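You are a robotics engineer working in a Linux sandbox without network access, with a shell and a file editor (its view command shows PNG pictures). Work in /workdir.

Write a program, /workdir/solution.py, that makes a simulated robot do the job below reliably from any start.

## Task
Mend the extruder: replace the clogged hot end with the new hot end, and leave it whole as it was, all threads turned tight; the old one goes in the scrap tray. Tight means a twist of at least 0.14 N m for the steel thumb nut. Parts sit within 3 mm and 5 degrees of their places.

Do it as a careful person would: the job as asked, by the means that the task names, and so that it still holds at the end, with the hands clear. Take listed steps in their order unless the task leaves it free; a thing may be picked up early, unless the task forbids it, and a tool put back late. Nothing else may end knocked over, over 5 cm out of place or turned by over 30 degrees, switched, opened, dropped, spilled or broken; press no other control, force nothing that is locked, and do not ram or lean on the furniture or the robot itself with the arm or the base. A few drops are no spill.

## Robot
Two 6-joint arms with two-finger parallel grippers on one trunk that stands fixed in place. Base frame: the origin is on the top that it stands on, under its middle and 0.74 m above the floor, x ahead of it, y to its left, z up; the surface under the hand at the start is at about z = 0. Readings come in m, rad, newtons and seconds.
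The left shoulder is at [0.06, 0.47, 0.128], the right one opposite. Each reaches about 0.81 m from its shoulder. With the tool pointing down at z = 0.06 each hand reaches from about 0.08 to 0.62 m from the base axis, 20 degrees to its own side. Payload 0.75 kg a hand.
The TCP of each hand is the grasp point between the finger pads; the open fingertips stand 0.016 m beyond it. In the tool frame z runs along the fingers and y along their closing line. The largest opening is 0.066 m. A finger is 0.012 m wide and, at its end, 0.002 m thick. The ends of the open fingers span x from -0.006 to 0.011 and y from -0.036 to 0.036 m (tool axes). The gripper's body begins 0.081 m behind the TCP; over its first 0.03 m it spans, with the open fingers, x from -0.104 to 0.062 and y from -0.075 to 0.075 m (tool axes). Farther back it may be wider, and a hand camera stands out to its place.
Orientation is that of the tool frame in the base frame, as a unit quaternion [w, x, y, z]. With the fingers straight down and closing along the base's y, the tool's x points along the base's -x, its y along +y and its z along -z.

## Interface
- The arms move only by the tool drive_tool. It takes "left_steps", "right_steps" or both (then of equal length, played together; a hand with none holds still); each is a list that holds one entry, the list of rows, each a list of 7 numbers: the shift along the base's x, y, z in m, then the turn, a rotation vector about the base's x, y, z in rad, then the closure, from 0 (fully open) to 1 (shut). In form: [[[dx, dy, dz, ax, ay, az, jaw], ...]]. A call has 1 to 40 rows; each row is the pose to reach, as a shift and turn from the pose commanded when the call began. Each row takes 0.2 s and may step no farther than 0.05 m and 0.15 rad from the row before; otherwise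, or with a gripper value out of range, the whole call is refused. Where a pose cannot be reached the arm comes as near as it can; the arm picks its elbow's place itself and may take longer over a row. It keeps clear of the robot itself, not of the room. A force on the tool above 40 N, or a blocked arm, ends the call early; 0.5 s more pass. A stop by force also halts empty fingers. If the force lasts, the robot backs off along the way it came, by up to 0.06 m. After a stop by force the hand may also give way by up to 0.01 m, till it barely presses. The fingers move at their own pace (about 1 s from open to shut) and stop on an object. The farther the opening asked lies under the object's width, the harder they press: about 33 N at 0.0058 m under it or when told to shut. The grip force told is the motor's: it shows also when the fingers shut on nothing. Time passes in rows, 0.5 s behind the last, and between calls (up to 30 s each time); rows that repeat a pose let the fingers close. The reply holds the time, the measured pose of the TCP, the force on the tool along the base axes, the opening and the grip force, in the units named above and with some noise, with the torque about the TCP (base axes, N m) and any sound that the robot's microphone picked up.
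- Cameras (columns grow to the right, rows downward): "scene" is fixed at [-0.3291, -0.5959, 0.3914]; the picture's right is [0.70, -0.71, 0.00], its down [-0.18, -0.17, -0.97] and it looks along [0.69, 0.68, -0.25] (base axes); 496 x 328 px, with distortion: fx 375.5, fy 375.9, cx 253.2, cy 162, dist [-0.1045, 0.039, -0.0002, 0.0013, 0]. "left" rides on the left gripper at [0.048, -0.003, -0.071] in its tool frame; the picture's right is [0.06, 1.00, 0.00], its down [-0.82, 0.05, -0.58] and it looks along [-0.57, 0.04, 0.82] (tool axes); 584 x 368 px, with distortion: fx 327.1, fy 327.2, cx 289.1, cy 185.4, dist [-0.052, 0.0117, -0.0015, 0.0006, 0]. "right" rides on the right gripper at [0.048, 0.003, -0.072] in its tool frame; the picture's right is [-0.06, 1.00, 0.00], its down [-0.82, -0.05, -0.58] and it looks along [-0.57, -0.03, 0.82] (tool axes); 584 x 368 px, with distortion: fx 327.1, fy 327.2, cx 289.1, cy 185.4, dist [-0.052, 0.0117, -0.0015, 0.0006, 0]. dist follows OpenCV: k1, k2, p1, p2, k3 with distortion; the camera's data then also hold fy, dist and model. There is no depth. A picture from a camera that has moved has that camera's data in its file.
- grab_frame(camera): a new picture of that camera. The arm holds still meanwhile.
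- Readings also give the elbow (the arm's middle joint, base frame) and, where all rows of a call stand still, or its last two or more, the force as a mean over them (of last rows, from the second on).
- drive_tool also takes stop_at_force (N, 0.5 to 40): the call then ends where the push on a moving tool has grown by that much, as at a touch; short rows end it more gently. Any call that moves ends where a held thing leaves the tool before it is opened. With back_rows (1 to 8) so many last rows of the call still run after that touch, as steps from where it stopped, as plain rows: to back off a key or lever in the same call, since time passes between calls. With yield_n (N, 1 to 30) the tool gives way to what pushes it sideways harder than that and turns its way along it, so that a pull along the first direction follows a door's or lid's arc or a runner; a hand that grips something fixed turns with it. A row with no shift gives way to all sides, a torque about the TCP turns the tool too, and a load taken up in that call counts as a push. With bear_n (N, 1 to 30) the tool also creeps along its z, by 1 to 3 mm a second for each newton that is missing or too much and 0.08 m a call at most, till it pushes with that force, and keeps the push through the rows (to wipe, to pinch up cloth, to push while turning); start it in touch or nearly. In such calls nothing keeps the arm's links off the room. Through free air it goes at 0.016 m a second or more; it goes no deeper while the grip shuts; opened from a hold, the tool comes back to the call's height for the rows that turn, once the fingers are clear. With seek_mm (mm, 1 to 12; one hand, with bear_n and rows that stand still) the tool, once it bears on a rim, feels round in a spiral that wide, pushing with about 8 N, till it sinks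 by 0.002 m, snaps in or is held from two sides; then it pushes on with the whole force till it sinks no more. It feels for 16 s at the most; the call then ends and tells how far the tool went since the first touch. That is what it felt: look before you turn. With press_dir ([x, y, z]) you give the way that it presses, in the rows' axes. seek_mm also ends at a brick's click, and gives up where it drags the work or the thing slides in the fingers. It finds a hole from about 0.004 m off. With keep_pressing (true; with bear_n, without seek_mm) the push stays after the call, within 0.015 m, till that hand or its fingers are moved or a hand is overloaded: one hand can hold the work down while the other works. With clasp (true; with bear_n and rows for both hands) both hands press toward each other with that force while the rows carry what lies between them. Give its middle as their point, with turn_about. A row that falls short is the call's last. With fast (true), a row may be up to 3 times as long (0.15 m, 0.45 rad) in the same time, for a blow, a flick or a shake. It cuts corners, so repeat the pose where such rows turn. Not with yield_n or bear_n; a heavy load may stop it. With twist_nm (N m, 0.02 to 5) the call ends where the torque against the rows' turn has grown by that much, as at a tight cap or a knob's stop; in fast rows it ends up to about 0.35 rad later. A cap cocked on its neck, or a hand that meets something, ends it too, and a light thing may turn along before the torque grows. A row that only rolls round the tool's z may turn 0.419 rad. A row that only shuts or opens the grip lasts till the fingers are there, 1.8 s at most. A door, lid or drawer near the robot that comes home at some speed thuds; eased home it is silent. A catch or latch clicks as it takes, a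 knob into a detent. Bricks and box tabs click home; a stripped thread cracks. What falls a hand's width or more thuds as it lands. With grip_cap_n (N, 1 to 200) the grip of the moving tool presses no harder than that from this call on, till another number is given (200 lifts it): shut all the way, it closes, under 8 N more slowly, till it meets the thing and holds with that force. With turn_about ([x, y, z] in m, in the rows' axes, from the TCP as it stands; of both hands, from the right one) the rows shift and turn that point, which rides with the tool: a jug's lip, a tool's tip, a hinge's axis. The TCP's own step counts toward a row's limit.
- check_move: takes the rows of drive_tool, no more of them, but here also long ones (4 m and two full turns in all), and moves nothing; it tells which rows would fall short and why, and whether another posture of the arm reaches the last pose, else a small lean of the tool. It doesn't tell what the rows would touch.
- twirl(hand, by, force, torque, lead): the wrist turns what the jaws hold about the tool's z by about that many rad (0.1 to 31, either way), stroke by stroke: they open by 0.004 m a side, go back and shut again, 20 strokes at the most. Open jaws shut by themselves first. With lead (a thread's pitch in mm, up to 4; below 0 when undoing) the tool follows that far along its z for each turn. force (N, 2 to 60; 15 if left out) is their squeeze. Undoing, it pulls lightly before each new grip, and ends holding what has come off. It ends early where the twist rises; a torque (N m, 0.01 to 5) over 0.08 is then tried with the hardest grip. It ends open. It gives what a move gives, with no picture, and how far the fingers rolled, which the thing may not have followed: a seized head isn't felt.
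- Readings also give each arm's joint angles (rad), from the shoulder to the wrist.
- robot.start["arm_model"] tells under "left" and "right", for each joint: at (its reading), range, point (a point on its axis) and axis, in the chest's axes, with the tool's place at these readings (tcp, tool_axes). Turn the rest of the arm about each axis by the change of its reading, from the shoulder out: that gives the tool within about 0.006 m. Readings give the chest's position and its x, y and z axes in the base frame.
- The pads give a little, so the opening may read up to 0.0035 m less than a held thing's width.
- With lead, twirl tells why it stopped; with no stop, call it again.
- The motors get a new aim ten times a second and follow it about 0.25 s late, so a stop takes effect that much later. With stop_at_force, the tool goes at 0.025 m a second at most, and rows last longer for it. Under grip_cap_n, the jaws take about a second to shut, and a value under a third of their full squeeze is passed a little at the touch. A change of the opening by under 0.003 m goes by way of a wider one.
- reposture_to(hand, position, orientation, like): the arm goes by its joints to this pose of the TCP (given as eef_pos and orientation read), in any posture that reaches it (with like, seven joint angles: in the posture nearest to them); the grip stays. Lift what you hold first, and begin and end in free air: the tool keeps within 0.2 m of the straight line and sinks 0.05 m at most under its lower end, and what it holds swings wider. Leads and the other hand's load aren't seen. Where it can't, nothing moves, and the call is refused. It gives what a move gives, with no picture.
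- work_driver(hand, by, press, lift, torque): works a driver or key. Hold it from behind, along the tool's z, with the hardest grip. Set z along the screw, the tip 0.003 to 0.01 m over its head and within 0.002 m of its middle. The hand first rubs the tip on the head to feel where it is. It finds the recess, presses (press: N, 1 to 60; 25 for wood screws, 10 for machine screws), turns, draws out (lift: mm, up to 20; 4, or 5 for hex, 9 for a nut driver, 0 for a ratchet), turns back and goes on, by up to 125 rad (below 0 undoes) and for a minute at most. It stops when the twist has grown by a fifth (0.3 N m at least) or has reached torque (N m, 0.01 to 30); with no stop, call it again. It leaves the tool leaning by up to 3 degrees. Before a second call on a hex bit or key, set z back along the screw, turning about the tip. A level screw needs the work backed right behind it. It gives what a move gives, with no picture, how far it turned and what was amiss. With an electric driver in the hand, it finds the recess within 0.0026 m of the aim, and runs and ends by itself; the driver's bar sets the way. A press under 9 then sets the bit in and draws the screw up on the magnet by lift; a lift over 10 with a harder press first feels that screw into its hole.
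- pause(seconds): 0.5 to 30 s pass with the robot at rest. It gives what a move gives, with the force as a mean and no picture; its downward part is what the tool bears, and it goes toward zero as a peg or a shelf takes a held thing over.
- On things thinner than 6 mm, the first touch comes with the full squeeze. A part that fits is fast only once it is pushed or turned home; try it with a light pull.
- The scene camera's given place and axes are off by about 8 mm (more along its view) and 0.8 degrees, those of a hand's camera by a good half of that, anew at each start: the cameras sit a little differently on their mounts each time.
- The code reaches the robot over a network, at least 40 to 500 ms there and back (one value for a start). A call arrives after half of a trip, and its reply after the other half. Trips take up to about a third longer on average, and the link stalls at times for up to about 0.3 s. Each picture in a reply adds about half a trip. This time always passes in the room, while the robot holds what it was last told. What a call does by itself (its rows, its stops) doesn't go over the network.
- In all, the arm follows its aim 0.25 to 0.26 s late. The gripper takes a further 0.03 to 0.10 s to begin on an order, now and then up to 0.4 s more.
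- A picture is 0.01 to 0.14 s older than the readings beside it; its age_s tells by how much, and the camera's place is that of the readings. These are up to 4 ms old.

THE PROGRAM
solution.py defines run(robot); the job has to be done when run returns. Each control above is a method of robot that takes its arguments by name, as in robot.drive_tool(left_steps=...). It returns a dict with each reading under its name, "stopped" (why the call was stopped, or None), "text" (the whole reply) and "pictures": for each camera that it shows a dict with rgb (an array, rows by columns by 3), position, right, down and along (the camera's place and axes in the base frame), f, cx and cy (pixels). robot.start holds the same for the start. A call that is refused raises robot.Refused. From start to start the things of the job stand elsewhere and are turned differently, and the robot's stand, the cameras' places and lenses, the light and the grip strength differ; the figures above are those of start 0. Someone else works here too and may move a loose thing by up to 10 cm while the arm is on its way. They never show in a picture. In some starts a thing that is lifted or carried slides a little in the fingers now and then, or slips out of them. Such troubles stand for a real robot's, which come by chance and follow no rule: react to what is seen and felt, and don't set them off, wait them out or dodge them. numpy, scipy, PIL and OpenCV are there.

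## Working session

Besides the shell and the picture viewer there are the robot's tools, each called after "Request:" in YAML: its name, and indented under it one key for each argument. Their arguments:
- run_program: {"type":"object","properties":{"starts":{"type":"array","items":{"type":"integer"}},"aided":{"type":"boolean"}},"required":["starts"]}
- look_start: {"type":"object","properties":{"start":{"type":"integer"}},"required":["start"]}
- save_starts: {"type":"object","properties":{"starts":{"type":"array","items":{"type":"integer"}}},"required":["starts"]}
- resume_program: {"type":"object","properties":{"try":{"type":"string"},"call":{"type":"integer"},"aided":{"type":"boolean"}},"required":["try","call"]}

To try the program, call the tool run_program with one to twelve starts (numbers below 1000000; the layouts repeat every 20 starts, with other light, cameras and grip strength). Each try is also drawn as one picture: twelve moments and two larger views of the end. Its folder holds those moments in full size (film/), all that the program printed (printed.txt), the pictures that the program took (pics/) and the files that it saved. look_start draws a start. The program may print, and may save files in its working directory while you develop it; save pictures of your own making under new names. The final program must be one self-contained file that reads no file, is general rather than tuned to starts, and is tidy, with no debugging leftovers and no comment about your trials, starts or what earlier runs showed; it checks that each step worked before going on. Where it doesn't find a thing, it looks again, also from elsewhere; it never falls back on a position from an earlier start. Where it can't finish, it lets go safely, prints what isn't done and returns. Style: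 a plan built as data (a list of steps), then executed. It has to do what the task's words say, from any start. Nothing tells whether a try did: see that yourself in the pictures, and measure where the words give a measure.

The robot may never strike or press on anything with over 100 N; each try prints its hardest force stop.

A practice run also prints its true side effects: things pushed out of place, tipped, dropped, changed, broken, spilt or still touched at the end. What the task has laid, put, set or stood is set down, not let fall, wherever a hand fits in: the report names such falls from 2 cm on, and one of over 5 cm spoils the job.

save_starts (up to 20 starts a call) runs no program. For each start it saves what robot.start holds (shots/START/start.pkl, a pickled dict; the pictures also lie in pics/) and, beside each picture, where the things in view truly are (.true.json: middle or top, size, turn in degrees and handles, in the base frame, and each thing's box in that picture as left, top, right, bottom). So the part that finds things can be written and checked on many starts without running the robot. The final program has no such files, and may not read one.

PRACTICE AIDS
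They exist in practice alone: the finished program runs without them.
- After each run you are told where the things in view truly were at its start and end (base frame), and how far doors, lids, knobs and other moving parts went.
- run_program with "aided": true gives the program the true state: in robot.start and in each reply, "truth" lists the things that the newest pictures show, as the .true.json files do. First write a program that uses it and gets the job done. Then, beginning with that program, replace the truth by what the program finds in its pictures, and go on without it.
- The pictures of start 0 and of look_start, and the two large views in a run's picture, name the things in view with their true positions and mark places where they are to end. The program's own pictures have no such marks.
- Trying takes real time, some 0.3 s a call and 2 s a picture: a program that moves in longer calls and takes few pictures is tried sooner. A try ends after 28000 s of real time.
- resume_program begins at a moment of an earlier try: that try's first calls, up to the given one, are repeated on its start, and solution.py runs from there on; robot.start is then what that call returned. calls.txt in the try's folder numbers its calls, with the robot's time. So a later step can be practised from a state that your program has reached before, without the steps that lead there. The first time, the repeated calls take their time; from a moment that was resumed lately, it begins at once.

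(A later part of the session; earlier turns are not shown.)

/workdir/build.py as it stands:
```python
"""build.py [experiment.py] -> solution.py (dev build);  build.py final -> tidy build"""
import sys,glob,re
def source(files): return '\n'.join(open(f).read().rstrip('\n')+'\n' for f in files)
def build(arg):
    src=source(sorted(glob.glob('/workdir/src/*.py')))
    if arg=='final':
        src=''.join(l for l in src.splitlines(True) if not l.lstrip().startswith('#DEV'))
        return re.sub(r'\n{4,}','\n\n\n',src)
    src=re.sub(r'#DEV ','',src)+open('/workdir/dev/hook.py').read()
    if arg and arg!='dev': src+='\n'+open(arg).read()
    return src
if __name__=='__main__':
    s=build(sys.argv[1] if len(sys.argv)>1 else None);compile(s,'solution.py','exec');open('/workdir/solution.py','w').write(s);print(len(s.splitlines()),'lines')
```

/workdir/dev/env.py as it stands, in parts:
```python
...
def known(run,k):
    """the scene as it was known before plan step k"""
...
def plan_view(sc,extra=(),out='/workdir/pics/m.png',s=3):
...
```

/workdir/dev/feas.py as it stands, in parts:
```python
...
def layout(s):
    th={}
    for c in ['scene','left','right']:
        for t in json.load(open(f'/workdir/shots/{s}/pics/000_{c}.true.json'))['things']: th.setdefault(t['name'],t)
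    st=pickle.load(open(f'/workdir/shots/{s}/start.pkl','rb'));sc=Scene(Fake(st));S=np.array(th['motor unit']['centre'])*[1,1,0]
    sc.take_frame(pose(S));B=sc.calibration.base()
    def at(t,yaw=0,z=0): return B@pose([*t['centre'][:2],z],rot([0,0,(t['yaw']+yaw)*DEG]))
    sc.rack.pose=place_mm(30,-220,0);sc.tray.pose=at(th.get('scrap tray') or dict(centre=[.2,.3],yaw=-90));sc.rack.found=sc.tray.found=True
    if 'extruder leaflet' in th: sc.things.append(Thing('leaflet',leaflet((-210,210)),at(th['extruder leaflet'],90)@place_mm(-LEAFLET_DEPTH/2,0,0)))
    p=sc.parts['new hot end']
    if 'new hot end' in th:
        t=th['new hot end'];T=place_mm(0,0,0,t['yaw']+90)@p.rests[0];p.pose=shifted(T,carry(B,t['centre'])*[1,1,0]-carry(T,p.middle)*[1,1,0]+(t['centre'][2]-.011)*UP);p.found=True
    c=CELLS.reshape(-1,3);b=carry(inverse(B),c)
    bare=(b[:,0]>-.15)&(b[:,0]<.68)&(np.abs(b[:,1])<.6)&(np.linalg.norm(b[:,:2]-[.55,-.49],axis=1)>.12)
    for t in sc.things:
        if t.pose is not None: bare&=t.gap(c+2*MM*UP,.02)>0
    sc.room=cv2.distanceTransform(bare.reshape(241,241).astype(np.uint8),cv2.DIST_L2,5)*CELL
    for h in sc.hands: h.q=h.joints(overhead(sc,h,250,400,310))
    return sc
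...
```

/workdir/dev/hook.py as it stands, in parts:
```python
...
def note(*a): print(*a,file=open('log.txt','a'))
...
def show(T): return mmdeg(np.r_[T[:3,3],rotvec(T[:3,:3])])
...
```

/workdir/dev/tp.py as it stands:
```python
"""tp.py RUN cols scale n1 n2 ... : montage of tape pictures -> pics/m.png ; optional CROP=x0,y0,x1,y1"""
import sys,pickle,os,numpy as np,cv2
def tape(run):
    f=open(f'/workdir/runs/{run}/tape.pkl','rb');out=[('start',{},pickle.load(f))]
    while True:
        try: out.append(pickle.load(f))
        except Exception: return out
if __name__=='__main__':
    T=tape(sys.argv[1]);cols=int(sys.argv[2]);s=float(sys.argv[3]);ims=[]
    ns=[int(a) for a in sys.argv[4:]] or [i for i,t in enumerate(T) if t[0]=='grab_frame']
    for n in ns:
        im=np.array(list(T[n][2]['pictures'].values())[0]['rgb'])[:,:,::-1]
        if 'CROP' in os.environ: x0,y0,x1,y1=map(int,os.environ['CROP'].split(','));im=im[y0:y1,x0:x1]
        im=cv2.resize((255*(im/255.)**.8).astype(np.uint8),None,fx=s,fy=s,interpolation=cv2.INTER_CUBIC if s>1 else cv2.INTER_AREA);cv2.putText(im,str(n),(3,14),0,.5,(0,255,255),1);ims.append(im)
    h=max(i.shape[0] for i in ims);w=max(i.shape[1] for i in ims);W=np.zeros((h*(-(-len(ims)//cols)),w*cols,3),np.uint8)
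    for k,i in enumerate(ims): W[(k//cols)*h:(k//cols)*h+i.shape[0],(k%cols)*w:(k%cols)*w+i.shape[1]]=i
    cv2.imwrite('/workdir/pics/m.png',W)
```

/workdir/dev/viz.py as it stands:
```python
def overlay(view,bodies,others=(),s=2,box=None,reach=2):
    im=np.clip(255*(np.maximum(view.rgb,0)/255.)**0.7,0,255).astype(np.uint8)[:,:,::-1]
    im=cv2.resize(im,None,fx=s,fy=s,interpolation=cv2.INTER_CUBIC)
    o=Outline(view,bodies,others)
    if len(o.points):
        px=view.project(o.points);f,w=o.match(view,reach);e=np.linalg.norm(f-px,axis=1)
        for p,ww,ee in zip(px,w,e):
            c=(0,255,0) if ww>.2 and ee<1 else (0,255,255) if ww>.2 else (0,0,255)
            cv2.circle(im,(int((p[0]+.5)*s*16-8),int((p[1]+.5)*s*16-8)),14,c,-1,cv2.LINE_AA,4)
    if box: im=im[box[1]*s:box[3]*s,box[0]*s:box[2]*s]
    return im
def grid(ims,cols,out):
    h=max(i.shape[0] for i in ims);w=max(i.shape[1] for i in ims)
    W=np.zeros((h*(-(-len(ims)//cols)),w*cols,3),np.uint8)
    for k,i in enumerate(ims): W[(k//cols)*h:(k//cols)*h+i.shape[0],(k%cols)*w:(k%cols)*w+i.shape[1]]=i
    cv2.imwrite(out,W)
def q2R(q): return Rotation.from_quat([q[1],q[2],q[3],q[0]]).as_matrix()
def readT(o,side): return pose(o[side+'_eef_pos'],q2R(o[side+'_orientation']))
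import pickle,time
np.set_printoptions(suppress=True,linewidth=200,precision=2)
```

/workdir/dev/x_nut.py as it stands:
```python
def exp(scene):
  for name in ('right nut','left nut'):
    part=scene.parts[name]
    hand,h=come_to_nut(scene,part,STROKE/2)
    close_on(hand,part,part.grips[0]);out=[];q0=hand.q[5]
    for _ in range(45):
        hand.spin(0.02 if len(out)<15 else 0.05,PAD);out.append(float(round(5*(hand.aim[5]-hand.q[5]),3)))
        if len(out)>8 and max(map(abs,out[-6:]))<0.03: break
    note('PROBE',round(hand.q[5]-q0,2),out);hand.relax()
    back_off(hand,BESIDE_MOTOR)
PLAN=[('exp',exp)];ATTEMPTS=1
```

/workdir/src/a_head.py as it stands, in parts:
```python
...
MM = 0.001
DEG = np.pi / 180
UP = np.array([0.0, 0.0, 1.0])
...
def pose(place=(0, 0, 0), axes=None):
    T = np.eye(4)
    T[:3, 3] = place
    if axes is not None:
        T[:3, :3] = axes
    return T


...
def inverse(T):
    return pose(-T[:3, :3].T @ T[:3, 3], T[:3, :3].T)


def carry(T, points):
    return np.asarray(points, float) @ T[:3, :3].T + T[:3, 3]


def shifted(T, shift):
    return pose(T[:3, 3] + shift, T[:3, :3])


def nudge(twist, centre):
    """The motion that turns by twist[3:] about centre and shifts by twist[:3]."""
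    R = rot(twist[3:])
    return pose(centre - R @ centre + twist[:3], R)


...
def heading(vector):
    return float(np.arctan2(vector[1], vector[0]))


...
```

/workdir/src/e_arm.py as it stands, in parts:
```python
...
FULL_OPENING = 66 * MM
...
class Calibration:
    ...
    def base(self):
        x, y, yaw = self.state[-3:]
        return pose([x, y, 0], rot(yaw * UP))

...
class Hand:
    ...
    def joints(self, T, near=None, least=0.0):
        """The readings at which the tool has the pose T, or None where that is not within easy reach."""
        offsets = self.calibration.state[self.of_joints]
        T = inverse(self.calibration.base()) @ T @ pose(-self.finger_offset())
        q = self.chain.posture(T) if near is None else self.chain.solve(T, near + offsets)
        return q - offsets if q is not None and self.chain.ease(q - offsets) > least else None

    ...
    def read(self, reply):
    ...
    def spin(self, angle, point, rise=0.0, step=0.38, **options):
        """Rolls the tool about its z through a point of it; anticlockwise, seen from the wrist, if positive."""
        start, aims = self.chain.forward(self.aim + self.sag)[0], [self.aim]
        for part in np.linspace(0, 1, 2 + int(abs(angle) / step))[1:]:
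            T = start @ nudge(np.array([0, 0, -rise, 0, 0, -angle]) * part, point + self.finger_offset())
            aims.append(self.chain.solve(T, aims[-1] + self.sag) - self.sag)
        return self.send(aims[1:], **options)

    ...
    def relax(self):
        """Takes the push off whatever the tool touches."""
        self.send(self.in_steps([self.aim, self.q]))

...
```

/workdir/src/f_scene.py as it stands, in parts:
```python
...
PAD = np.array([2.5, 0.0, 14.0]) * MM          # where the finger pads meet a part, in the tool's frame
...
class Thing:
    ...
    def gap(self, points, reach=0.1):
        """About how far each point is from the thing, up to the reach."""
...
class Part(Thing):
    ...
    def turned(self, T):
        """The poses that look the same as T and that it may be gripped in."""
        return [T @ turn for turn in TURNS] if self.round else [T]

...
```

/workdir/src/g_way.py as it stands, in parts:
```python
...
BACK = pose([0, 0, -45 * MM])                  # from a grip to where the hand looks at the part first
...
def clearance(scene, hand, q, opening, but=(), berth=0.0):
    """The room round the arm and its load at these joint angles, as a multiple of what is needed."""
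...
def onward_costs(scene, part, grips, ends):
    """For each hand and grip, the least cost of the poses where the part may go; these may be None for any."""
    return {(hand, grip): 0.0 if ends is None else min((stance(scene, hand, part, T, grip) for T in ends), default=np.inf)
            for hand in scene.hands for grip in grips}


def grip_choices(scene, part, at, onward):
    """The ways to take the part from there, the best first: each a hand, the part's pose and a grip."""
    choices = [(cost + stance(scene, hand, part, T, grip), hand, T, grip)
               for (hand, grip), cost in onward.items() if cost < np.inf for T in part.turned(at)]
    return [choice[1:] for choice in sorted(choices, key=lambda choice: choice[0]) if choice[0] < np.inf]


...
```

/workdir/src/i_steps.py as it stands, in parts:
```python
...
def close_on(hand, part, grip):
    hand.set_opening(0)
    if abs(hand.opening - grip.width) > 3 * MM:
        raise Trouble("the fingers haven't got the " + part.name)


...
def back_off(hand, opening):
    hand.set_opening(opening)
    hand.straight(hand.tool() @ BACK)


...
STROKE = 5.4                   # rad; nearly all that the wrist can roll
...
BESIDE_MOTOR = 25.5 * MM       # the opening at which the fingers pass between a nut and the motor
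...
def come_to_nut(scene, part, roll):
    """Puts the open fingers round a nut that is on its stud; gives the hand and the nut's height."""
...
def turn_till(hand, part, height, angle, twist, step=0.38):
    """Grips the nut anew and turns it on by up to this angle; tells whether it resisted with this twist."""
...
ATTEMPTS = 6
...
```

```bash
cd /workdir && grep "PROBE\|TROUBLE" runs/025_start33/log.txt | cut -c1-500; python dev/res.py 019_start33 4 dev/x_nut.py
```

```text
PROBE -1.78 [-0.094, -0.135, -0.159, -0.123, -0.183, -0.135, -0.136, -0.124, -0.155, -0.1, -0.13, -0.068, -0.12, -0.101, -0.112, -0.089, -0.058, -0.077, -0.07, -0.066, -0.068, -0.06, -0.058, -0.047, -0.072, -0.04, -0.047, -0.07, -0.045, -0.067, -0.059, -0.091, -0.059, -0.073, -0.084, -0.091, -0.09, -0.069, -0.079, -0.096, -0.087, -0.101, -0.115, -0.115, -0.105]
PROBE -1.78 [-0.079, -0.065, -0.057, -0.094, -0.096, -0.111, -0.121, -0.115, -0.131, -0.112, -0.142, -0.165, -0.144, -0.172, -0.152, -0.14, -0.123, -0.138, -0.099, -0.105, -0.092, -0.07, -0.076, -0.082, -0.07, -0.027, -0.064, -0.087, -0.045, -0.051, -0.053, -0.071, -0.06, -0.039, -0.057, -0.055, -0.07, -0.069, -0.058, -0.07, -0.074, -0.069, -0.075, -0.067, -0.086]
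resume 019_start33 at call 66
```

Request:
resume_program:
  try: "019_start33"
  call: 66

```text
start 33: the program ran to its end; ended at 342 s after 118 calls; force stops 0; side effects: none; picture: runs/026_start33/film.png
truly, at the start (base frame, m): new hot end middle [0.195, -0.082, 0.011], turned -41.0 degrees; clamp plate middle [0.298, -0.09, 0.086], turned -90.0 degrees; motor unit middle [0.3, -0.09, 0.117], turned -90.0 degrees; steel thumb nut middle [0.302, -0.038, 0.104], turned -90.0 degrees; steel thumb nut middle [0.302, -0.142, 0.104], turned -90.0 degrees; scrap top [0.298, 0.129, 0.004], turned -108.0 degrees; extruder leaflet middle [0.476, -0.193, 0.133], turned -84.0 degrees; scrap tray middle [0.298, 0.129, 0.018], turned -108.0 degrees
truly, at the end (base frame, m): new hot end middle [0.195, -0.082, 0.011], turned -41.0 degrees; clamp plate middle [0.298, -0.09, 0.086], turned -90.0 degrees; motor unit middle [0.3, -0.09, 0.117], turned -90.0 degrees; steel thumb nut middle [0.302, -0.038, 0.104], turned 12.0 degrees; steel thumb nut middle [0.302, -0.142, 0.104], turned 14.0 degrees; scrap top [0.298, 0.129, 0.004], turned -108.0 degrees; scrap tray middle [0.298, 0.129, 0.018], turned -108.0 degrees; extruder leaflet middle [0.476, -0.193, 0.133], turned -84.0 degrees
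The extruder is mended.
```

```bash
cd /workdir && grep "PROBE\|TROUBLE" runs/026_start33/log.txt | cut -c1-500
```

```text
PROBE -1.8 [-0.07, -0.063, -0.022, -0.036, -0.066, -0.024, -0.063, -0.077, -0.043, -0.058, -0.026, -0.072, -0.038, -0.053, -0.069, -0.037, -0.034, -0.015, -0.025, 0.009, -0.028, -0.042, -0.03, -0.036, -0.021, -0.043, -0.056, -0.021, -0.057, -0.059, -0.008, -0.035, -0.043, -0.048, -0.069, -0.063, -0.048, -0.045, -0.046, -0.043, -0.029, -0.043, -0.069, -0.067, -0.038]
PROBE -1.79 [-0.056, -0.05, -0.052, -0.054, -0.069, -0.029, -0.031, -0.019, -0.021, -0.043, -0.012, -0.033, -0.039, -0.028, -0.029, -0.026, -0.035, -0.03, -0.042, -0.021, -0.017, -0.035, -0.029, -0.045, -0.026, -0.032, -0.003, -0.028, -0.025, -0.051, -0.038, -0.023, -0.045, -0.014, -0.041, -0.067, -0.02, -0.042, -0.041, -0.04, -0.061, -0.041, -0.023, -0.013, -0.03]
```

```bash
cd /workdir && cat > dev/x_nut.py <<'E'
def exp(scene):
  for name in ('right nut','left nut'):
    part=scene.parts[name]
    hand,h=come_to_nut(scene,part,-STROKE/2)
    turn_till(hand,part,0.0,0.7,0.28,0.02)
    back_off(hand,BESIDE_MOTOR)
PLAN=[('exp',exp)];ATTEMPTS=1
E
FIRST=019_start33 python dev/res.py 023_start33 2 dev/x_nut.py
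```

```text
resume 023_start33 at call 646
```

Request:
resume_program:
  try: "023_start33"
  call: 646

```text
start 33: the program ran to its end; ended at 1549 s after 34 calls; force stops 0; side effects: none; picture: runs/027_start33/film.png
truly, at the start (base frame, m): new hot end middle [0.195, -0.082, 0.011], turned -41.0 degrees; clamp plate middle [0.298, -0.09, 0.086], turned -90.0 degrees; motor unit middle [0.3, -0.09, 0.117], turned -90.0 degrees; steel thumb nut middle [0.302, -0.038, 0.104], turned -90.0 degrees; steel thumb nut middle [0.302, -0.142, 0.104], turned -90.0 degrees; scrap top [0.298, 0.129, 0.004], turned -108.0 degrees; extruder leaflet middle [0.476, -0.193, 0.133], turned -84.0 degrees; scrap tray middle [0.298, 0.129, 0.018], turned -108.0 degrees
truly, at the end (base frame, m): clamp plate middle [0.297, -0.09, 0.086], turned -90.0 degrees; motor unit middle [0.3, -0.089, 0.117], turned -90.0 degrees; steel thumb nut middle [0.302, -0.038, 0.104], turned 51.0 degrees; steel thumb nut middle [0.302, -0.142, 0.104], turned -147.0 degrees; clogged hot end middle [0.296, 0.106, 0.015], turned -15.0 degrees; scrap top [0.299, 0.128, 0.004], turned -108.0 degrees; scrap tray middle [0.299, 0.128, 0.018], turned -108.0 degrees; extruder leaflet middle [0.476, -0.193, 0.133], turned -84.0 degrees
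The extruder is mended.
```

```bash
cd /workdir && grep "^turn\|TROUBLE\|twist_nm" runs/027_start33/log.txt | cut -c1-200
```

```text
 #658 1504s drive r 36 {'twist_nm': 0.28} F [0.2, 0.3, 0.0] Tz -0.15 w 0.0185 32.8 stopped in row 23 (right hand): the torque grew by the amount asked; the commanded pose is now the measured one ['sto
turn right nut 0.7 0.28 True 0.39 0.0185
 #677 1543s drive r 36 {'twist_nm': 0.28} F [1.0, 2.0, 2.6] Tz 0.0 w 0.0185 32.8 stopped in row 12 (right hand): the torque grew by the amount asked; the commanded pose is now the measured one ['stopp
turn left nut 0.7 0.28 True 0.18 0.0185
```

```bash
cd /workdir && cat > dev/x_nut.py <<'E'
def exp(scene):
  for name,want in (('right nut',0.09),('left nut',0.125)):
    part=scene.parts[name]
    hand,h=come_to_nut(scene,part,-STROKE/2)
    close_on(hand,part,part.grips[0]);out=[];q0=hand.q[5]
    for _ in range(40):
        lag=hand.aim[5]-hand.q[5]
        hand.spin(-max(min(0.7*(want/5-lag),0.012),0.0001),PAD);out.append(float(round(5*(hand.aim[5]-hand.q[5]),3)))
    note('PROBE',round(hand.q[5]-q0,3),out);hand.relax()
    back_off(hand,BESIDE_MOTOR)
PLAN=[('exp',exp)];ATTEMPTS=1
E
FIRST=019_start33 python dev/res.py 023_start33 2 dev/x_nut.py
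```

```text
resume 023_start33 at call 646
```

Request:
resume_program:
  try: "023_start33"
  call: 646

```text
start 33: the program ran to its end; ended at 1620 s after 108 calls; force stops 0; side effects: none; picture: runs/028_start33/film.png
truly, at the start (base frame, m): new hot end middle [0.195, -0.082, 0.011], turned -41.0 degrees; clamp plate middle [0.298, -0.09, 0.086], turned -90.0 degrees; motor unit middle [0.3, -0.09, 0.117], turned -90.0 degrees; steel thumb nut middle [0.302, -0.038, 0.104], turned -90.0 degrees; steel thumb nut middle [0.302, -0.142, 0.104], turned -90.0 degrees; scrap top [0.298, 0.129, 0.004], turned -108.0 degrees; extruder leaflet middle [0.476, -0.193, 0.133], turned -84.0 degrees; scrap tray middle [0.298, 0.129, 0.018], turned -108.0 degrees
truly, at the end (base frame, m): clamp plate middle [0.297, -0.09, 0.086], turned -90.0 degrees; motor unit middle [0.3, -0.089, 0.117], turned -90.0 degrees; steel thumb nut middle [0.302, -0.038, 0.104], turned 47.0 degrees; steel thumb nut middle [0.302, -0.142, 0.104], turned -148.0 degrees; clogged hot end middle [0.296, 0.106, 0.015], turned -15.0 degrees; scrap top [0.299, 0.128, 0.004], turned -108.0 degrees; scrap tray middle [0.299, 0.128, 0.018], turned -108.0 degrees; extruder leaflet middle [0.476, -0.193, 0.133], turned -84.0 degrees
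The extruder is mended.
```

```bash
cd /workdir && grep "PROBE\|TROUBLE" runs/028_start33/log.txt | cut -c1-400;  grep "drive r 1 " runs/028_start33/log.txt | awk '{printf "%s ", $11}'
```

```text
PROBE 0.068 [0.054, 0.079, 0.068, 0.074, 0.073, 0.075, 0.075, 0.077, 0.081, 0.064, 0.073, 0.075, 0.076, 0.074, 0.091, 0.092, 0.092, 0.093, 0.084, 0.069, 0.074, 0.083, 0.078, 0.077, 0.07, 0.073, 0.073, 0.08, 0.078, 0.077, 0.076, 0.074, 0.085, 0.089, 0.09, 0.087, 0.054, 0.067, 0.074, 0.085]
PROBE 0.144 [0.063, 0.085, 0.072, 0.082, 0.072, 0.082, 0.106, 0.058, 0.086, 0.101, 0.098, 0.095, 0.097, 0.107, 0.098, 0.107, 0.098, 0.098, 0.095, 0.107, 0.097, 0.098, 0.117, 0.112, 0.099, 0.108, 0.094, 0.091, 0.103, 0.099, 0.117, 0.101, 0.098, 0.107, 0.108, 0.11, 0.097, 0.107, 0.112, 0.111]
0.04 0.17 0.1 0.12 0.11 0.12 0.11 0.16 0.14 0.16 0.12 0.13 0.11 0.11 0.11 0.1 0.15 0.13 0.15 0.08 0.14 0.08 0.1 0.14 0.11 0.1 0.12 0.16 0.08 0.11 0.1 0.12 0.12 0.09 0.13 0.18 0.1 0.11 0.12 0.12 -0.01 0.13 0.16 0.19 0.17 0.12 0.18 0.15 0.13 0.15 0.19 0.18 0.21 0.16 0.21 0.14 0.23 0.19 0.18 0.18 0.18 0.18 0.22 0.15 0.18 0.21 0.17 0.19 0.14 0.18 0.18 0.19 0.18 0.21 0.18 0.21 0.19 0.16 0.21 0.19 0.18 0.0 
```

```bash
cd /workdir && cat > dev/x_nut.py <<'E'
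def exp(scene):
  for name,step in (('right nut',0.02),('left nut',0.1)):
    part=scene.parts[name]
    hand,h=come_to_nut(scene,part,-STROKE/2)
    turn_till(hand,part,0.0,0.7,0.5,step)
    back_off(hand,BESIDE_MOTOR)
PLAN=[('exp',exp)];ATTEMPTS=1
E
FIRST=019_start33 python dev/res.py 023_start33 2 dev/x_nut.py
```

```text
resume 023_start33 at call 646
```

Request:
resume_program:
  try: "023_start33"
  call: 646

```text
start 33: the program ran to its end; ended at 1550 s after 35 calls; force stops 0; side effects: none; picture: runs/029_start33/film.png
truly, at the start (base frame, m): new hot end middle [0.195, -0.082, 0.011], turned -41.0 degrees; clamp plate middle [0.298, -0.09, 0.086], turned -90.0 degrees; motor unit middle [0.3, -0.09, 0.117], turned -90.0 degrees; steel thumb nut middle [0.302, -0.038, 0.104], turned -90.0 degrees; steel thumb nut middle [0.302, -0.142, 0.104], turned -90.0 degrees; scrap top [0.298, 0.129, 0.004], turned -108.0 degrees; extruder leaflet middle [0.476, -0.193, 0.133], turned -84.0 degrees; scrap tray middle [0.298, 0.129, 0.018], turned -108.0 degrees
truly, at the end (base frame, m): clamp plate middle [0.297, -0.09, 0.086], turned -90.0 degrees; motor unit middle [0.3, -0.089, 0.117], turned -90.0 degrees; steel thumb nut middle [0.302, -0.038, 0.104], turned 51.0 degrees; steel thumb nut middle [0.302, -0.142, 0.104], turned -148.0 degrees; clogged hot end middle [0.296, 0.106, 0.015], turned -15.0 degrees; scrap top [0.299, 0.128, 0.004], turned -108.0 degrees; scrap tray middle [0.299, 0.128, 0.018], turned -108.0 degrees; extruder leaflet middle [0.476, -0.193, 0.133], turned -84.0 degrees
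The extruder is mended.
```

```bash
cd /workdir && grep "^turn\|TROUBLE\|twist_nm" runs/029_start33/log.txt | cut -c1-140
```

```text
 #660 1508s drive r 36 {'twist_nm': 0.5} F [-2.8, -0.8, -1.1] Tz 0.15 w 0.0187 33.1  
turn right nut 0.7 0.5 False 0.7 0.0187
 #678 1544s drive r 7 {'twist_nm': 0.5} F [-4.9, -7.4, 0.0] Tz 0.35 w 0.0185 32.4  
turn left nut 0.7 0.5 False 0.67 0.0185
```

```bash
cd /workdir
sed -i 's/p.rests\[0\]/p.rest/; s/SHIFTING_GRIPS if p.name.endswith(.hot end.) else p.grips/p.spare_grips/' dev/feas.py
cat > dev/moved.py <<'E'
exec(open('/workdir/dev/env.py').read())
rng=np.random.default_rng(1)
for run in sys.argv[1:]:
    sc=known(run,9)
    for name in ('right nut','left nut','motor unit','clamp plate','new hot end'):
        p=sc.parts[name];P0=p.pose.copy()
        ends=p.turned(p.seat)[::6 if 'nut' in name else 1]
        on=onward_costs(sc,p,p.grips,ends);sp=onward_costs(sc,p,p.spare_grips,None)
        res=[];n=0
        while n<14:
            a,r=rng.uniform(0,2*np.pi),rng.uniform(0.03,0.1)
            T=nudge(np.array([r*np.cos(a),r*np.sin(a),0,0,0,rng.uniform(-.3,.3)]),carry(P0,p.middle))@P0
            pts=carry(T,p.points[::5])+.002*UP
            if min(t.gap(pts).min() for t in sc.things if t is not p and t.pose is not None)<.01: continue
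            n+=1;p.pose=T
            k='.' if grip_choices(sc,p,T,on) else 's' if grip_choices(sc,p,T,sp) else 'X'
            if k=='X':
                near=min((t.gap(pts).min(),t.name) for t in sc.things if t is not p and t.pose is not None)
                k='X(%s %d @%s)'%(near[1],near[0]/MM,(carry(inverse(sc.calibration.base())@T,p.middle)[:2]/MM).round())
            res.append(k)
        p.pose=P0
        print(run,name,(carry(inverse(sc.calibration.base())@P0,p.middle)[:2]/MM).round(),''.join(res),flush=True)
E
(OMP_NUM_THREADS=1 python dev/moved.py 019_start20 019_start27 019_start29 019_start32 019_start33 019_start36 > /tmp/moved.txt 2>&1 &) ; python build.py dev
```

```text
1980 lines
```

Request:
run_program:
  starts: [40,41,42,43,45,46]

```text
start 40: the program ran to its end; ended at 1430 s after 674 calls; force stops 0; side effects: none; picture: runs/030_start40/film.png
truly, at the start (base frame, m): new hot end middle [0.186, -0.222, 0.011], turned 174.0 degrees; clamp plate middle [0.298, -0.09, 0.086], turned -90.0 degrees; motor unit middle [0.3, -0.09, 0.117], turned -90.0 degrees; steel thumb nut middle [0.302, -0.038, 0.104], turned -90.0 degrees; steel thumb nut middle [0.302, -0.142, 0.104], turned -90.0 degrees; scrap top [0.255, 0.145, 0.004], turned -72.0 degrees; extruder leaflet middle [0.529, 0.034, 0.133], turned -88.0 degrees
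truly, at the end (base frame, m): new hot end middle [0.29, -0.09, 0.06], turned 94.0 degrees; clamp plate middle [0.298, -0.09, 0.086], turned -90.0 degrees; motor unit middle [0.3, -0.09, 0.117], turned -90.0 degrees; steel thumb nut middle [0.302, -0.038, 0.104], turned 130.0 degrees; steel thumb nut middle [0.302, -0.142, 0.104], turned 66.0 degrees; clogged hot end middle [0.24, 0.133, 0.015], turned -10.0 degrees; scrap top [0.255, 0.144, 0.004], turned -72.0 degrees; scrap tray middle [0.255, 0.144, 0.018], turned -72.0 degrees
trouble 642 put_on_nut the right arm stopped: stopped in row 3 (right hand): the arm was blocked (hand on somethi
The extruder is mended.

start 41: the program ran to its end; ended at 1425 s after 755 calls; force stops 0; side effects: none; picture: runs/030_start41/film.png
truly, at the start (base frame, m): new hot end middle [0.295, -0.062, 0.011], turned 35.0 degrees; clamp plate middle [0.198, 0.01, 0.086], turned -90.0 degrees; motor unit middle [0.2, 0.01, 0.117], turned -90.0 degrees; steel thumb nut middle [0.202, 0.062, 0.104], turned -90.0 degrees; steel thumb nut middle [0.202, -0.042, 0.104], turned -90.0 degrees; clogged hot end middle [0.19, 0.01, 0.06], turned -90.0 degrees; extruder leaflet middle [0.49, -0.042, 0.133], turned -98.0 degrees; scrap tray middle [0.221, 0.286, 0.018], turned -116.0 degrees
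truly, at the end (base frame, m): new hot end middle [0.19, 0.01, 0.06], turned 126.0 degrees; clamp plate middle [0.199, 0.01, 0.086], turned -90.0 degrees; motor unit middle [0.2, 0.01, 0.117], turned -90.0 degrees; steel thumb nut middle [0.202, 0.062, 0.104], turned 104.0 degrees; steel thumb nut middle [0.202, -0.042, 0.104], turned -84.0 degrees; clogged hot end middle [0.211, 0.256, 0.015], turned -19.0 degrees; scrap top [0.221, 0.283, 0.004], turned -116.0 degrees; scrap tray middle [0.221, 0.283, 0.018], turned -116.0 degrees; yellow filament spool middle [0.5, -0.49, 0.03], turned -65.0 degrees
The extruder is mended.

start 42: the program ran to its end; ended at 818 s after 347 calls; force stops 0; side effects: none; picture: runs/030_start42/film.png
truly, at the start (base frame, m): new hot end middle [0.145, -0.151, 0.011], turned -96.0 degrees; clamp plate middle [0.148, -0.04, 0.086], turned -90.0 degrees; motor unit middle [0.15, -0.04, 0.117], turned -90.0 degrees; steel thumb nut middle [0.152, 0.012, 0.104], turned -90.0 degrees; steel thumb nut middle [0.152, -0.092, 0.104], turned -90.0 degrees; scrap top [0.157, 0.249, 0.004], turned -90.0 degrees; extruder leaflet middle [0.433, -0.097, 0.133], turned -86.0 degrees; scrap tray middle [0.157, 0.249, 0.018], turned -90.0 degrees
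truly, at the end (base frame, m): new hot end middle [0.145, -0.151, 0.011], turned -96.0 degrees; motor unit middle [-0.113, -0.16, 0.025], turned -60.0 degrees; steel thumb nut middle [0.054, 0.12, 0.006], turned -166.0 degrees; steel thumb nut middle [0.009, -0.119, 0.006], turned -152.0 degrees; clogged hot end middle [0.174, 0.248, 0.015], turned -32.0 degrees; scrap top [0.158, 0.249, 0.004], turned -90.0 degrees; scrap tray middle [0.158, 0.249, 0.018], turned -90.0 degrees; yellow filament spool middle [0.45, -0.54, 0.03], turned -65.0 degrees; extruder leaflet middle [0.433, -0.097, 0.133], turned -86.0 degrees
trouble 329 put_on no hand can get at the new hot end
trouble 333 put_on no hand can get at the new hot end
trouble 336 put_on no hand can get at the new hot end
trouble 339 put_on no hand can get at the new hot end
trouble 342 put_on no hand can get at the new hot end
trouble 345 put_on no hand can get at the new hot end
Stopped, because no hand can get at the new hot end. Not done: put in the new hot end; put on the clamp plate; put on the motor unit; screw on the right nut; screw on the left nut; take the hands away.

start 43: the program ran to its end; ended at 1551 s after 773 calls; force stops 0; side effects: none; picture: runs/030_start43/film.png
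truly, at the start (base frame, m): new hot end middle [0.104, -0.216, 0.011], turned 137.0 degrees; clamp plate middle [0.148, -0.09, 0.086], turned -90.0 degrees; motor unit middle [0.15, -0.09, 0.117], turned -90.0 degrees; steel thumb nut middle [0.152, -0.038, 0.104], turned -90.0 degrees; steel thumb nut middle [0.152, -0.142, 0.104], turned -90.0 degrees; scrap top [0.275, 0.15, 0.004], turned -89.0 degrees; extruder leaflet middle [0.34, -0.22, 0.133], turned -90.0 degrees; yellow filament spool middle [0.45, -0.59, 0.03], turned -65.0 degrees; scrap tray middle [0.275, 0.15, 0.018], turned -89.0 degrees
truly, at the end (base frame, m): clamp plate middle [0.148, -0.09, 0.086], turned -90.0 degrees; motor unit middle [0.15, -0.09, 0.117], turned -90.0 degrees; steel thumb nut middle [0.152, -0.038, 0.104], turned 148.0 degrees; steel thumb nut middle [0.152, -0.142, 0.104], turned -30.0 degrees; clogged hot end middle [0.277, 0.153, 0.015], turned 159.0 degrees; scrap top [0.275, 0.15, 0.004], turned -89.0 degrees; extruder leaflet middle [0.34, -0.22, 0.133], turned -90.0 degrees; scrap tray middle [0.275, 0.15, 0.018], turned -89.0 degrees; yellow filament spool middle [0.45, -0.59, 0.03], turned -65.0 degrees
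trouble 447 put_on the clamp plate doesn't lie right in the fingers
The extruder is mended.

start 45: the program ran to its end; ended at 1494 s after 709 calls; force stops 0; side effects: none; picture: runs/030_start45/film.png
truly, at the start (base frame, m): new hot end middle [0.258, 0.034, 0.011], turned -88.0 degrees; clamp plate middle [0.148, 0.06, 0.086], turned -90.0 degrees; motor unit middle [0.15, 0.06, 0.117], turned -90.0 degrees; steel thumb nut middle [0.152, 0.112, 0.104], turned -90.0 degrees; steel thumb nut middle [0.152, 0.008, 0.104], turned -90.0 degrees; clogged hot end middle [0.14, 0.06, 0.06], turned -90.0 degrees; yellow filament spool middle [0.45, -0.44, 0.03], turned -65.0 degrees; extruder leaflet middle [0.425, 0.163, 0.133], turned -88.0 degrees; scrap tray middle [0.078, 0.26, 0.018], turned -55.0 degrees
truly, at the end (base frame, m): new hot end middle [0.14, 0.06, 0.06], turned -65.0 degrees; clamp plate middle [0.149, 0.059, 0.086], turned -90.0 degrees; motor unit middle [0.15, 0.06, 0.117], turned -90.0 degrees; steel thumb nut middle [0.152, 0.112, 0.104], turned 44.0 degrees; steel thumb nut middle [0.152, 0.008, 0.104], turned -111.0 degrees; clogged hot end middle [0.057, 0.248, 0.015], turned -107.0 degrees; yellow filament spool middle [0.45, -0.44, 0.03], turned -65.0 degrees; extruder leaflet middle [0.425, 0.163, 0.133], turned -88.0 degrees; scrap tray middle [0.076, 0.261, 0.018], turned -55.0 degrees
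trouble 319 put_on the fingers met something beside the new hot end
The extruder is mended.

start 46: the program ran to its end; ended at 1627 s after 818 calls; force stops 0; side effects: none; picture: runs/030_start46/film.png
truly, at the start (base frame, m): new hot end middle [0.121, 0.001, 0.011], turned 78.0 degrees; clamp plate middle [0.248, -0.09, 0.086], turned -90.0 degrees; motor unit middle [0.25, -0.09, 0.117], turned -90.0 degrees; steel thumb nut middle [0.252, -0.038, 0.104], turned -90.0 degrees; steel thumb nut middle [0.252, -0.142, 0.104], turned -90.0 degrees; scrap top [0.195, 0.189, 0.004], turned -89.0 degrees; extruder leaflet middle [0.441, -0.156, 0.133], turned -99.0 degrees; scrap tray middle [0.195, 0.189, 0.018], turned -89.0 degrees
truly, at the end (base frame, m): new hot end middle [0.241, -0.09, 0.06], turned 116.0 degrees; clamp plate middle [0.249, -0.09, 0.086], turned -90.0 degrees; motor unit middle [0.251, -0.09, 0.117], turned -90.0 degrees; steel thumb nut middle [0.252, -0.038, 0.104], turned 161.0 degrees; clogged hot end middle [0.172, 0.183, 0.015], turned 114.0 degrees; scrap top [0.195, 0.187, 0.004], turned -89.0 degrees; scrap tray middle [0.195, 0.187, 0.018], turned -89.0 degrees
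The extruder is mended.
```

```bash
cd /workdir; cut -c1-260 /tmp/moved.txt
```

```text
019_start20 right nut [165. -93.] ...s....s...ss
019_start20 left nut [ 106. -131.] ..............
019_start20 motor unit [ 483. -313.] s..s..........
019_start20 clamp plate [ -17. -167.] ........X(trunk 40 @[ -38. -113.]).....
019_start20 new hot end [ 191. -222.] ..............
019_start27 right nut [  80. -129.] .s..s..s.sss.s
019_start27 left nut [   0. -129.] ....X(trunk 21 @[ 64. -54.])s.ss..s.s
019_start27 motor unit [-121. -168.] ........s.....
019_start27 clamp plate [  20. -249.] ..............
019_start27 new hot end [ 194. -364.] .s....s.......
019_start29 right nut [ 117. -106.] ....s.....ssss
019_start29 left nut [ 138. -166.] s.......s.s.s.
019_start29 motor unit [  -3. -186.] ..............
019_start29 clamp plate [ 477. -410.] ..............
019_start29 new hot end [ 326. -362.] ..............
019_start32 right nut [343. 216.] ...........s..
019_start32 left nut [ 82. 117.] ..............
019_start32 motor unit [425. 317.] ..............
019_start32 clamp plate [-37. 159.] ....ss.s......
019_start32 new hot end [145.  -0.] ........s.....
019_start33 right nut [ 244. -269.] ........s...s.
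019_start33 left nut [  81. -152.] ..............
019_start33 motor unit [ -39. -191.] .......s......
019_start33 clamp plate [ 122. -250.] ..............
019_start33 new hot end [197. -81.] ..............
019_start36 right nut [ 142. -132.] ...........s..
019_start36 left nut [ 180. -192.] .......ss..s.s
019_start36 motor unit [  21. -192.] ..............
019_start36 clamp plate [ 320. -533.] ....s..s......
019_start36 new hot end [179. -31.] .s.s.s.s..s...
```

```bash
cd /workdir && awk '/===== put in the new/,0' runs/030_start42/log.txt | grep -v "settle\|creep" | cut -c1-170 | head -14; cat > /tmp/a.py <<'E'
exec(open('dev/env.py').read())
sc=known('030_start42',9)
part=sc.parts['new hot end']
B=inverse(sc.calibration.base())
for t in sc.things:
    if t.pose is not None: print(t.name,show(B@t.pose))
import collections
def why(hand,T,grip):
    tool=T@grip.pose
    q=hand.joints(tool) if tool[2,2]<-.3 else None
    if q is None: return None
    out=[]
    for other,op in ((tool,grip.opening),(tool@BACK,FULL_OPENING),(shifted(tool,.035*UP),grip.opening)):
        n=hand.joints(other,q)
        if n is None: return None
        r=clearance(sc,hand,n,op,[part])
        w=min((clearance(sc,hand,n,op,[x for x in sc.things if x is not t]),t.name) for t in sc.things if t.pose is not None and t is not part)
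        out.append((round(r,2),w[1]))
    return out
R=[]
for h in sc.hands:
  for gi,g in enumerate(part.grips+part.spare_grips):
    for T in part.turned(part.pose):
        w=why(h,T,g)
        if w: R.append((min(x[0] for x in w),h.side,gi,round((T@g.pose)[2,2],2),w))
for r in sorted(R,key=lambda r:-r[0])[:14]: print(r)
plan_view(sc,s=4)
E
OMP_NUM_THREADS=1 python /tmp/a.py 2>&1 | sed 's/np.float64//g' | cut -c1-160
```

```text
===== put in the new hot end 329
off seat new hot end [  22.81 -109.69  -66.07    1.17   56.84   -0.  ]
TROUBLE put_on no hand can get at the new hot end
 #330 763s drive l 1  F [-0.2, 1.3, -0.5] Tz -0.01 w 0.0659 0.0  
 #331 769s drive l 22  F [-1.1, 0.4, -0.5] Tz -0.02 w 0.0659 0.0  
travel right [ -70.12 -175.96  142.55] (15, np.float64(0.299))
 #332 774s drive r 18  F [0.3, 2.0, -1.7] Tz 0.05 w 0.0659 0.1  
 #333 pic right
stand right [ 0.05  0.59 -2.64 -0.19 -0.29 -0.25] sd [0.32 0.32 0.28 0.13 0.17 0.19] 0.93 296
match new hot end 333 [ 2.04 -1.81 -0.35  0.06  0.62 -2.02] sd [0.76 0.76 1.09 1.99 1.11 0.96] share 0.77 57 alike 0.85
off seat new hot end [  24.85 -112.22  -66.64    3.18   56.83   -0.  ]
TROUBLE put_on no hand can get at the new hot end
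 #334 779s drive r 1  F [1.2, 0.5, -1.3] Tz 0.02 w 0.0659 0.1  
travel right [ -68.12 -177.82  142.19] (1, np.float64(0.142))
stand [159.32 -40.76   0.     0.     0.     0.42]
rack [ 186.43 -260.44    0.44   -0.26   -0.2  -179.7 ]
tray [162.56 245.85  -1.71   0.94  -0.39 -89.23]
right nut [  19.03 -120.06    0.18    0.88    0.63 -119.54]
left nut [ 57.97 116.67  -0.8   -0.27   0.35  60.61]
motor unit [-101.98 -160.52    0.09   -0.12    0.32   30.41]
clamp plate [-179.99 -301.05    1.04    0.16    0.43   29.73]
clogged hot end [168.61 229.77  18.3   42.25 -75.16  48.09]
new hot end [ 172.93 -150.36   13.93  118.7    -0.8   134.56]
trunk [-4.86 -2.84  0.    0.    0.    0.47]
foot of an arm [  58.9  -472.35    0.      0.      0.      0.47]
foot of an arm [ 51.38 467.62   0.     0.     0.     0.47]
leaflet [346.88 -94.81   0.     0.     0.     3.42]
(0.5, 'right', 2, (-0.81), [(0.5, 'rack'), (1.17, 'rack'), (1.67, 'rack')])
(0.26, 'right', 7, (-0.91), [(0.26, 'rack'), (1.37, 'stand'), (1.19, 'rack')])
(0.01, 'right', 15, (-0.97), [(0.01, 'clamp plate'), (1.28, 'rack'), (1.46, 'rack')])
(0.01, 'right', 16, (-0.97), [(0.01, 'clamp plate'), (0.65, 'rack'), (1.07, 'rack')])
(-0.05, 'right', 8, (-0.91), [(-0.05, 'rack'), (1.53, 'rack'), (1.2, 'rack')])
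(-0.22, 'right', 2, (-0.61), [(-0.22, 'stand'), (2.86, 'clamp plate'), (-0.22, 'stand')])
(-0.22, 'left', 2, (-0.61), [(-0.22, 'stand'), (2.86, 'clamp plate'), (-0.22, 'stand')])
(-0.23, 'right', 2, (-0.73), [(-0.23, 'stand'), (3.33, 'clamp plate'), (-0.23, 'stand')])
(-0.23, 'left', 2, (-0.73), [(-0.23, 'stand'), (3.33, 'clamp plate'), (-0.23, 'stand')])
(-0.31, 'right', 1, (-0.87), [(0.45, 'rack'), (-0.31, 'rack'), (1.6, 'rack')])
(-0.32, 'right', 2, (-0.83), [(-0.32, 'stand'), (2.49, 'rack'), (1.53, 'stand')])
(-0.32, 'right', 2, (-0.81), [(-0.32, 'stand'), (3.1, 'stand'), (0.1, 'stand')])
(-0.35, 'right', 1, (-0.9), [(-0.35, 'stand'), (2.15, 'stand'), (1.37, 'stand')])
(-0.37, 'right', 0, (-0.95), [(-0.37, 'stand'), (0.27, 'stand'), (1.35, 'stand')])
```

```bash
cd /workdir && awk '/ #632 /,/ #650 /' runs/030_start40/log.txt | grep -v "settle\|creep" | cut -c1-330
```

```text
 #632 1358s drive r 15  F [3.8, 9.2, 0.9] Tz 0.01 w 0.0254 0.1  
 #633 1359s drive r 4  F [-0.4, 0.5, -1.7] Tz 0.0 w 0.0254 0.0  
 #634 1361s drive r 2  F [2.2, 4.3, -0.5] Tz 0.01 w 0.0188 33.7  
 #635 1362s drive r 15 {'twist_nm': 0.11} F [0.9, 3.6, 6.2] Tz -0.26 w 0.0185 32.9 stopped in row 5 (right hand): the torque grew by the amount asked; the commanded pose is now the measured one ['stopped in row 5 (right hand): the torque grew by the amount asked; the commanded pose is now the measured one']
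turn left nut 5.4 0.11 True 1.03 0.0185
 #636 1363s drive r 1  F [4.2, 7.5, -3.1] Tz 0.04 w 0.0182 33.4  
 #637 1365s drive r 2  F [-1.9, -3.5, -1.0] Tz 0.0 w 0.0254 0.0  
 #638 1367s drive r 3  F [-0.2, 6.3, -5.0] Tz -0.9 w 0.0248 0.1  
 #639 1368s drive r 4  F [1.3, 10.8, -1.5] Tz -0.91 w 0.0244 0.1  
 #640 1370s drive r 4  F [1.1, 14.4, -0.1] Tz -1.29 w 0.0244 0.1  
 #641 1372s drive r 4  F [-1.3, 15.7, 1.6] Tz -1.75 w 0.0241 0.1  
 #642 1373s drive r 4  F [0.9, 3.8, -2.4] Tz -0.16 w 0.0244 0.0 stopped in row 3 (right hand): the arm was blocked (hand on something outside); the commanded pose is now the measured one ['stops so far: 1', 'stopped in row 3 (right hand): the arm was blocked (hand on something outside); the commanded pose is now the measured one
TROUBLE put_on_nut the right arm stopped: stopped in row 3 (right hand): the arm was blocked (hand on something outside); the commanded pose is now the measured one
 #643 1374s drive r 1  F [5.1, 8.3, -2.5] Tz 0.03 w 0.0248 0.1  ['stops so far: 1']
 #644 1376s drive r 9  F [0.2, 1.1, -1.2] Tz 0.01 w 0.0254 0.0  ['stops so far: 1']
travel right [ -0.01  50.52 154.  ] (5, np.float64(0.179))
 #645 1379s drive r 8  F [0.0, -1.7, -1.5] Tz 0.03 w 0.0254 0.1  ['stops so far: 1']
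 #646 1381s drive r 2  F [3.4, 3.6, 1.9] Tz 0.06 w 0.0653 0.0  ['stops so far: 1']
 #647 pic right
stand right [ 0.16 -0.03 -0.08 -0.02  0.23 -0.  ] sd [0.39 0.18 0.55 0.15 0.27 0.17] 0.97 134
match left nut 647 [ 0.19  0.03  0.2  -0.06  0.12  0.03] sd [0.25 0.16 0.72 0.94 0.92 0.98] share 0.79 71 alike 0.97
match left nut 647 [ 0.2   0.03  0.24 -0.16  0.16  0.59] sd [0.34 0.23 0.8  1.69 1.64 3.1 ] share 0.79 71 alike 0.97
 #648 1384s drive r 2  F [0.1, 2.0, -0.4] Tz 0.01 w 0.0254 0.0  ['stops so far: 1']
 #649 1386s drive r 7  F [-1.4, -2.0, -2.9] Tz -0.01 w 0.0254 0.0  ['stops so far: 1']
 #650 1387s drive r 4  F [-0.1, 0.0, -0.9] Tz 0.03 w 0.0254 0.1  ['stops so far: 1']
```

```bash
cd /workdir && awk '/ #632 /,/ #643 /' runs/030_start40/log.txt | grep "settle" | cut -c1-330; cat > /tmp/a.py <<'E'
exec(open('dev/env.py').read())
import glob,os
# lateral offset of the wrist axis and pad from the stud during regrips
def go(run,k,lo,hi):
    sc=known(run,k);T=sc.tape;h=sc.hands[0]
    for n in range(lo,hi):
        if T[n][0]!='drive_tool': continue
        h.read(T[n][2]);t=h.tool();p=carry(t,PAD)
        print(n,len(T[n][1]['right_steps'][0]),'pad',((p-[.002,.052,.102])/MM).round(1),'yaw',round(heading(t[:3,0])/DEG),'tilt',(t[:2,2]/DEG).round(1),'w',round(h.opening/MM,1),'clear',round(clearance(sc,h,h.q,h.opening,[sc.parts['left nut']]),2),h.force)
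go('030_start40',14,622,643)
E
OMP_NUM_THREADS=1 python /tmp/a.py
```

```text
   settle [-0.73 -1.4   2.11  0.68 -1.67  0.81]
   settle [-0.11  0.34  0.81  0.02  0.05 -0.15]
   settle [ 4.46 -1.02  2.23  0.71 -0.71  3.81]
   settle [ 4.35 -0.98  2.04  0.38 -1.18  4.03]
   settle [ 4.45 -0.86  2.08  0.32 -0.59  2.86]
   settle [ 4.58 -0.67  2.09  0.43 -0.55  2.03]
622 2 pad [0.2 0.2 0.4] yaw 36 tilt [0.3 0.1] w 18.8 clear 0.85 [ 2.8  3.4 -0.3]
623 15 pad [ 0.5 -0.5  0.2] yaw 87 tilt [-1.1 -0.5] w 18.8 clear 1.71 [2.8 7.  3.6]
624 1 pad [ 0.3 -0.6  0.4] yaw 87 tilt [-1.7 -0.5] w 18.8 clear 1.74 [-3.4 -4.7 -4.8]
625 2 pad [ 0.1 -0.9  0.5] yaw 87 tilt [-1.7 -0.7] w 25.7 clear 1.72 [-2.5 -3.8 -2.3]
626 15 pad [ 1.1  0.5 -2.2] yaw 36 tilt [-1.2 -1. ] w 25.7 clear 0.2 [ 4.9  8.3 -0.6]
627 4 pad [ 0.1 -0.3  1.8] yaw 36 tilt [-0.2 -0.1] w 25.7 clear 0.71 [-1.3 -1.8 -2.5]
628 2 pad [-0.1 -0.1  1.9] yaw 36 tilt [-0.2 -0.1] w 18.5 clear 1.05 [0.5 0.9 0.1]
629 15 pad [ 0.4 -0.3  1.2] yaw 87 tilt [-1.4 -0.4] w 18.5 clear 2.36 [1.7 2.4 2.6]
630 1 pad [ 0.4 -0.3  1.2] yaw 87 tilt [-1.6 -0.3] w 18.5 clear 2.33 [-2.  -2.4  0.6]
631 2 pad [-1.1 -1.   3.8] yaw 87 tilt [-2.3 -0.4] w 25.4 clear 2.57 [-3.8 -6.7 -2.5]
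632 15 pad [ 0.7  1.4 -2.1] yaw 36 tilt [-1.7 -0.7] w 25.4 clear 0.16 [3.8 9.2 0.9]
633 4 pad [ 0.  -0.3 -0.8] yaw 37 tilt [ 0.1 -0. ] w 25.4 clear 0.5 [-0.4  0.5 -1.7]
634 2 pad [-0.3 -0.1 -0.8] yaw 37 tilt [-0.1  0.1] w 18.8 clear 0.73 [ 2.2  4.3 -0.5]
635 15 pad [-2.5  1.7 -0.8] yaw -21 tilt [ 0.5 -0.5] w 18.5 clear 1.09 [0.9 3.6 6.2]
636 1 pad [-2.6  1.7 -0.7] yaw -21 tilt [ 0.6 -0.3] w 18.2 clear 1.08 [ 4.2  7.5 -3.1]
637 2 pad [-2.9  1.5 -0.7] yaw -21 tilt [ 0.4 -0.3] w 25.4 clear 0.69 [-1.9 -3.5 -1. ]
638 3 pad [-4.5  1.  -2.2] yaw 33 tilt [-0.7 -0.7] w 24.8 clear 0.23 [-0.2  6.3 -5. ]
639 4 pad [-4.4  1.  -2. ] yaw 32 tilt [-1.2 -0.3] w 24.4 clear 0.26 [ 1.3 10.8 -1.5]
640 4 pad [-4.5  0.9 -2.1] yaw 34 tilt [-0.6 -0.3] w 24.4 clear 0.31 [ 1.1 14.4 -0.1]
641 4 pad [-4.6  0.7 -2.1] yaw 34 tilt [-0.5 -0.4] w 24.1 clear 0.32 [-1.3 15.7  1.6]
642 4 pad [-4.3  0.6 -2. ] yaw 35 tilt [-0.3 -0.6] w 24.4 clear 0.31 [ 0.9  3.8 -2.4]
```

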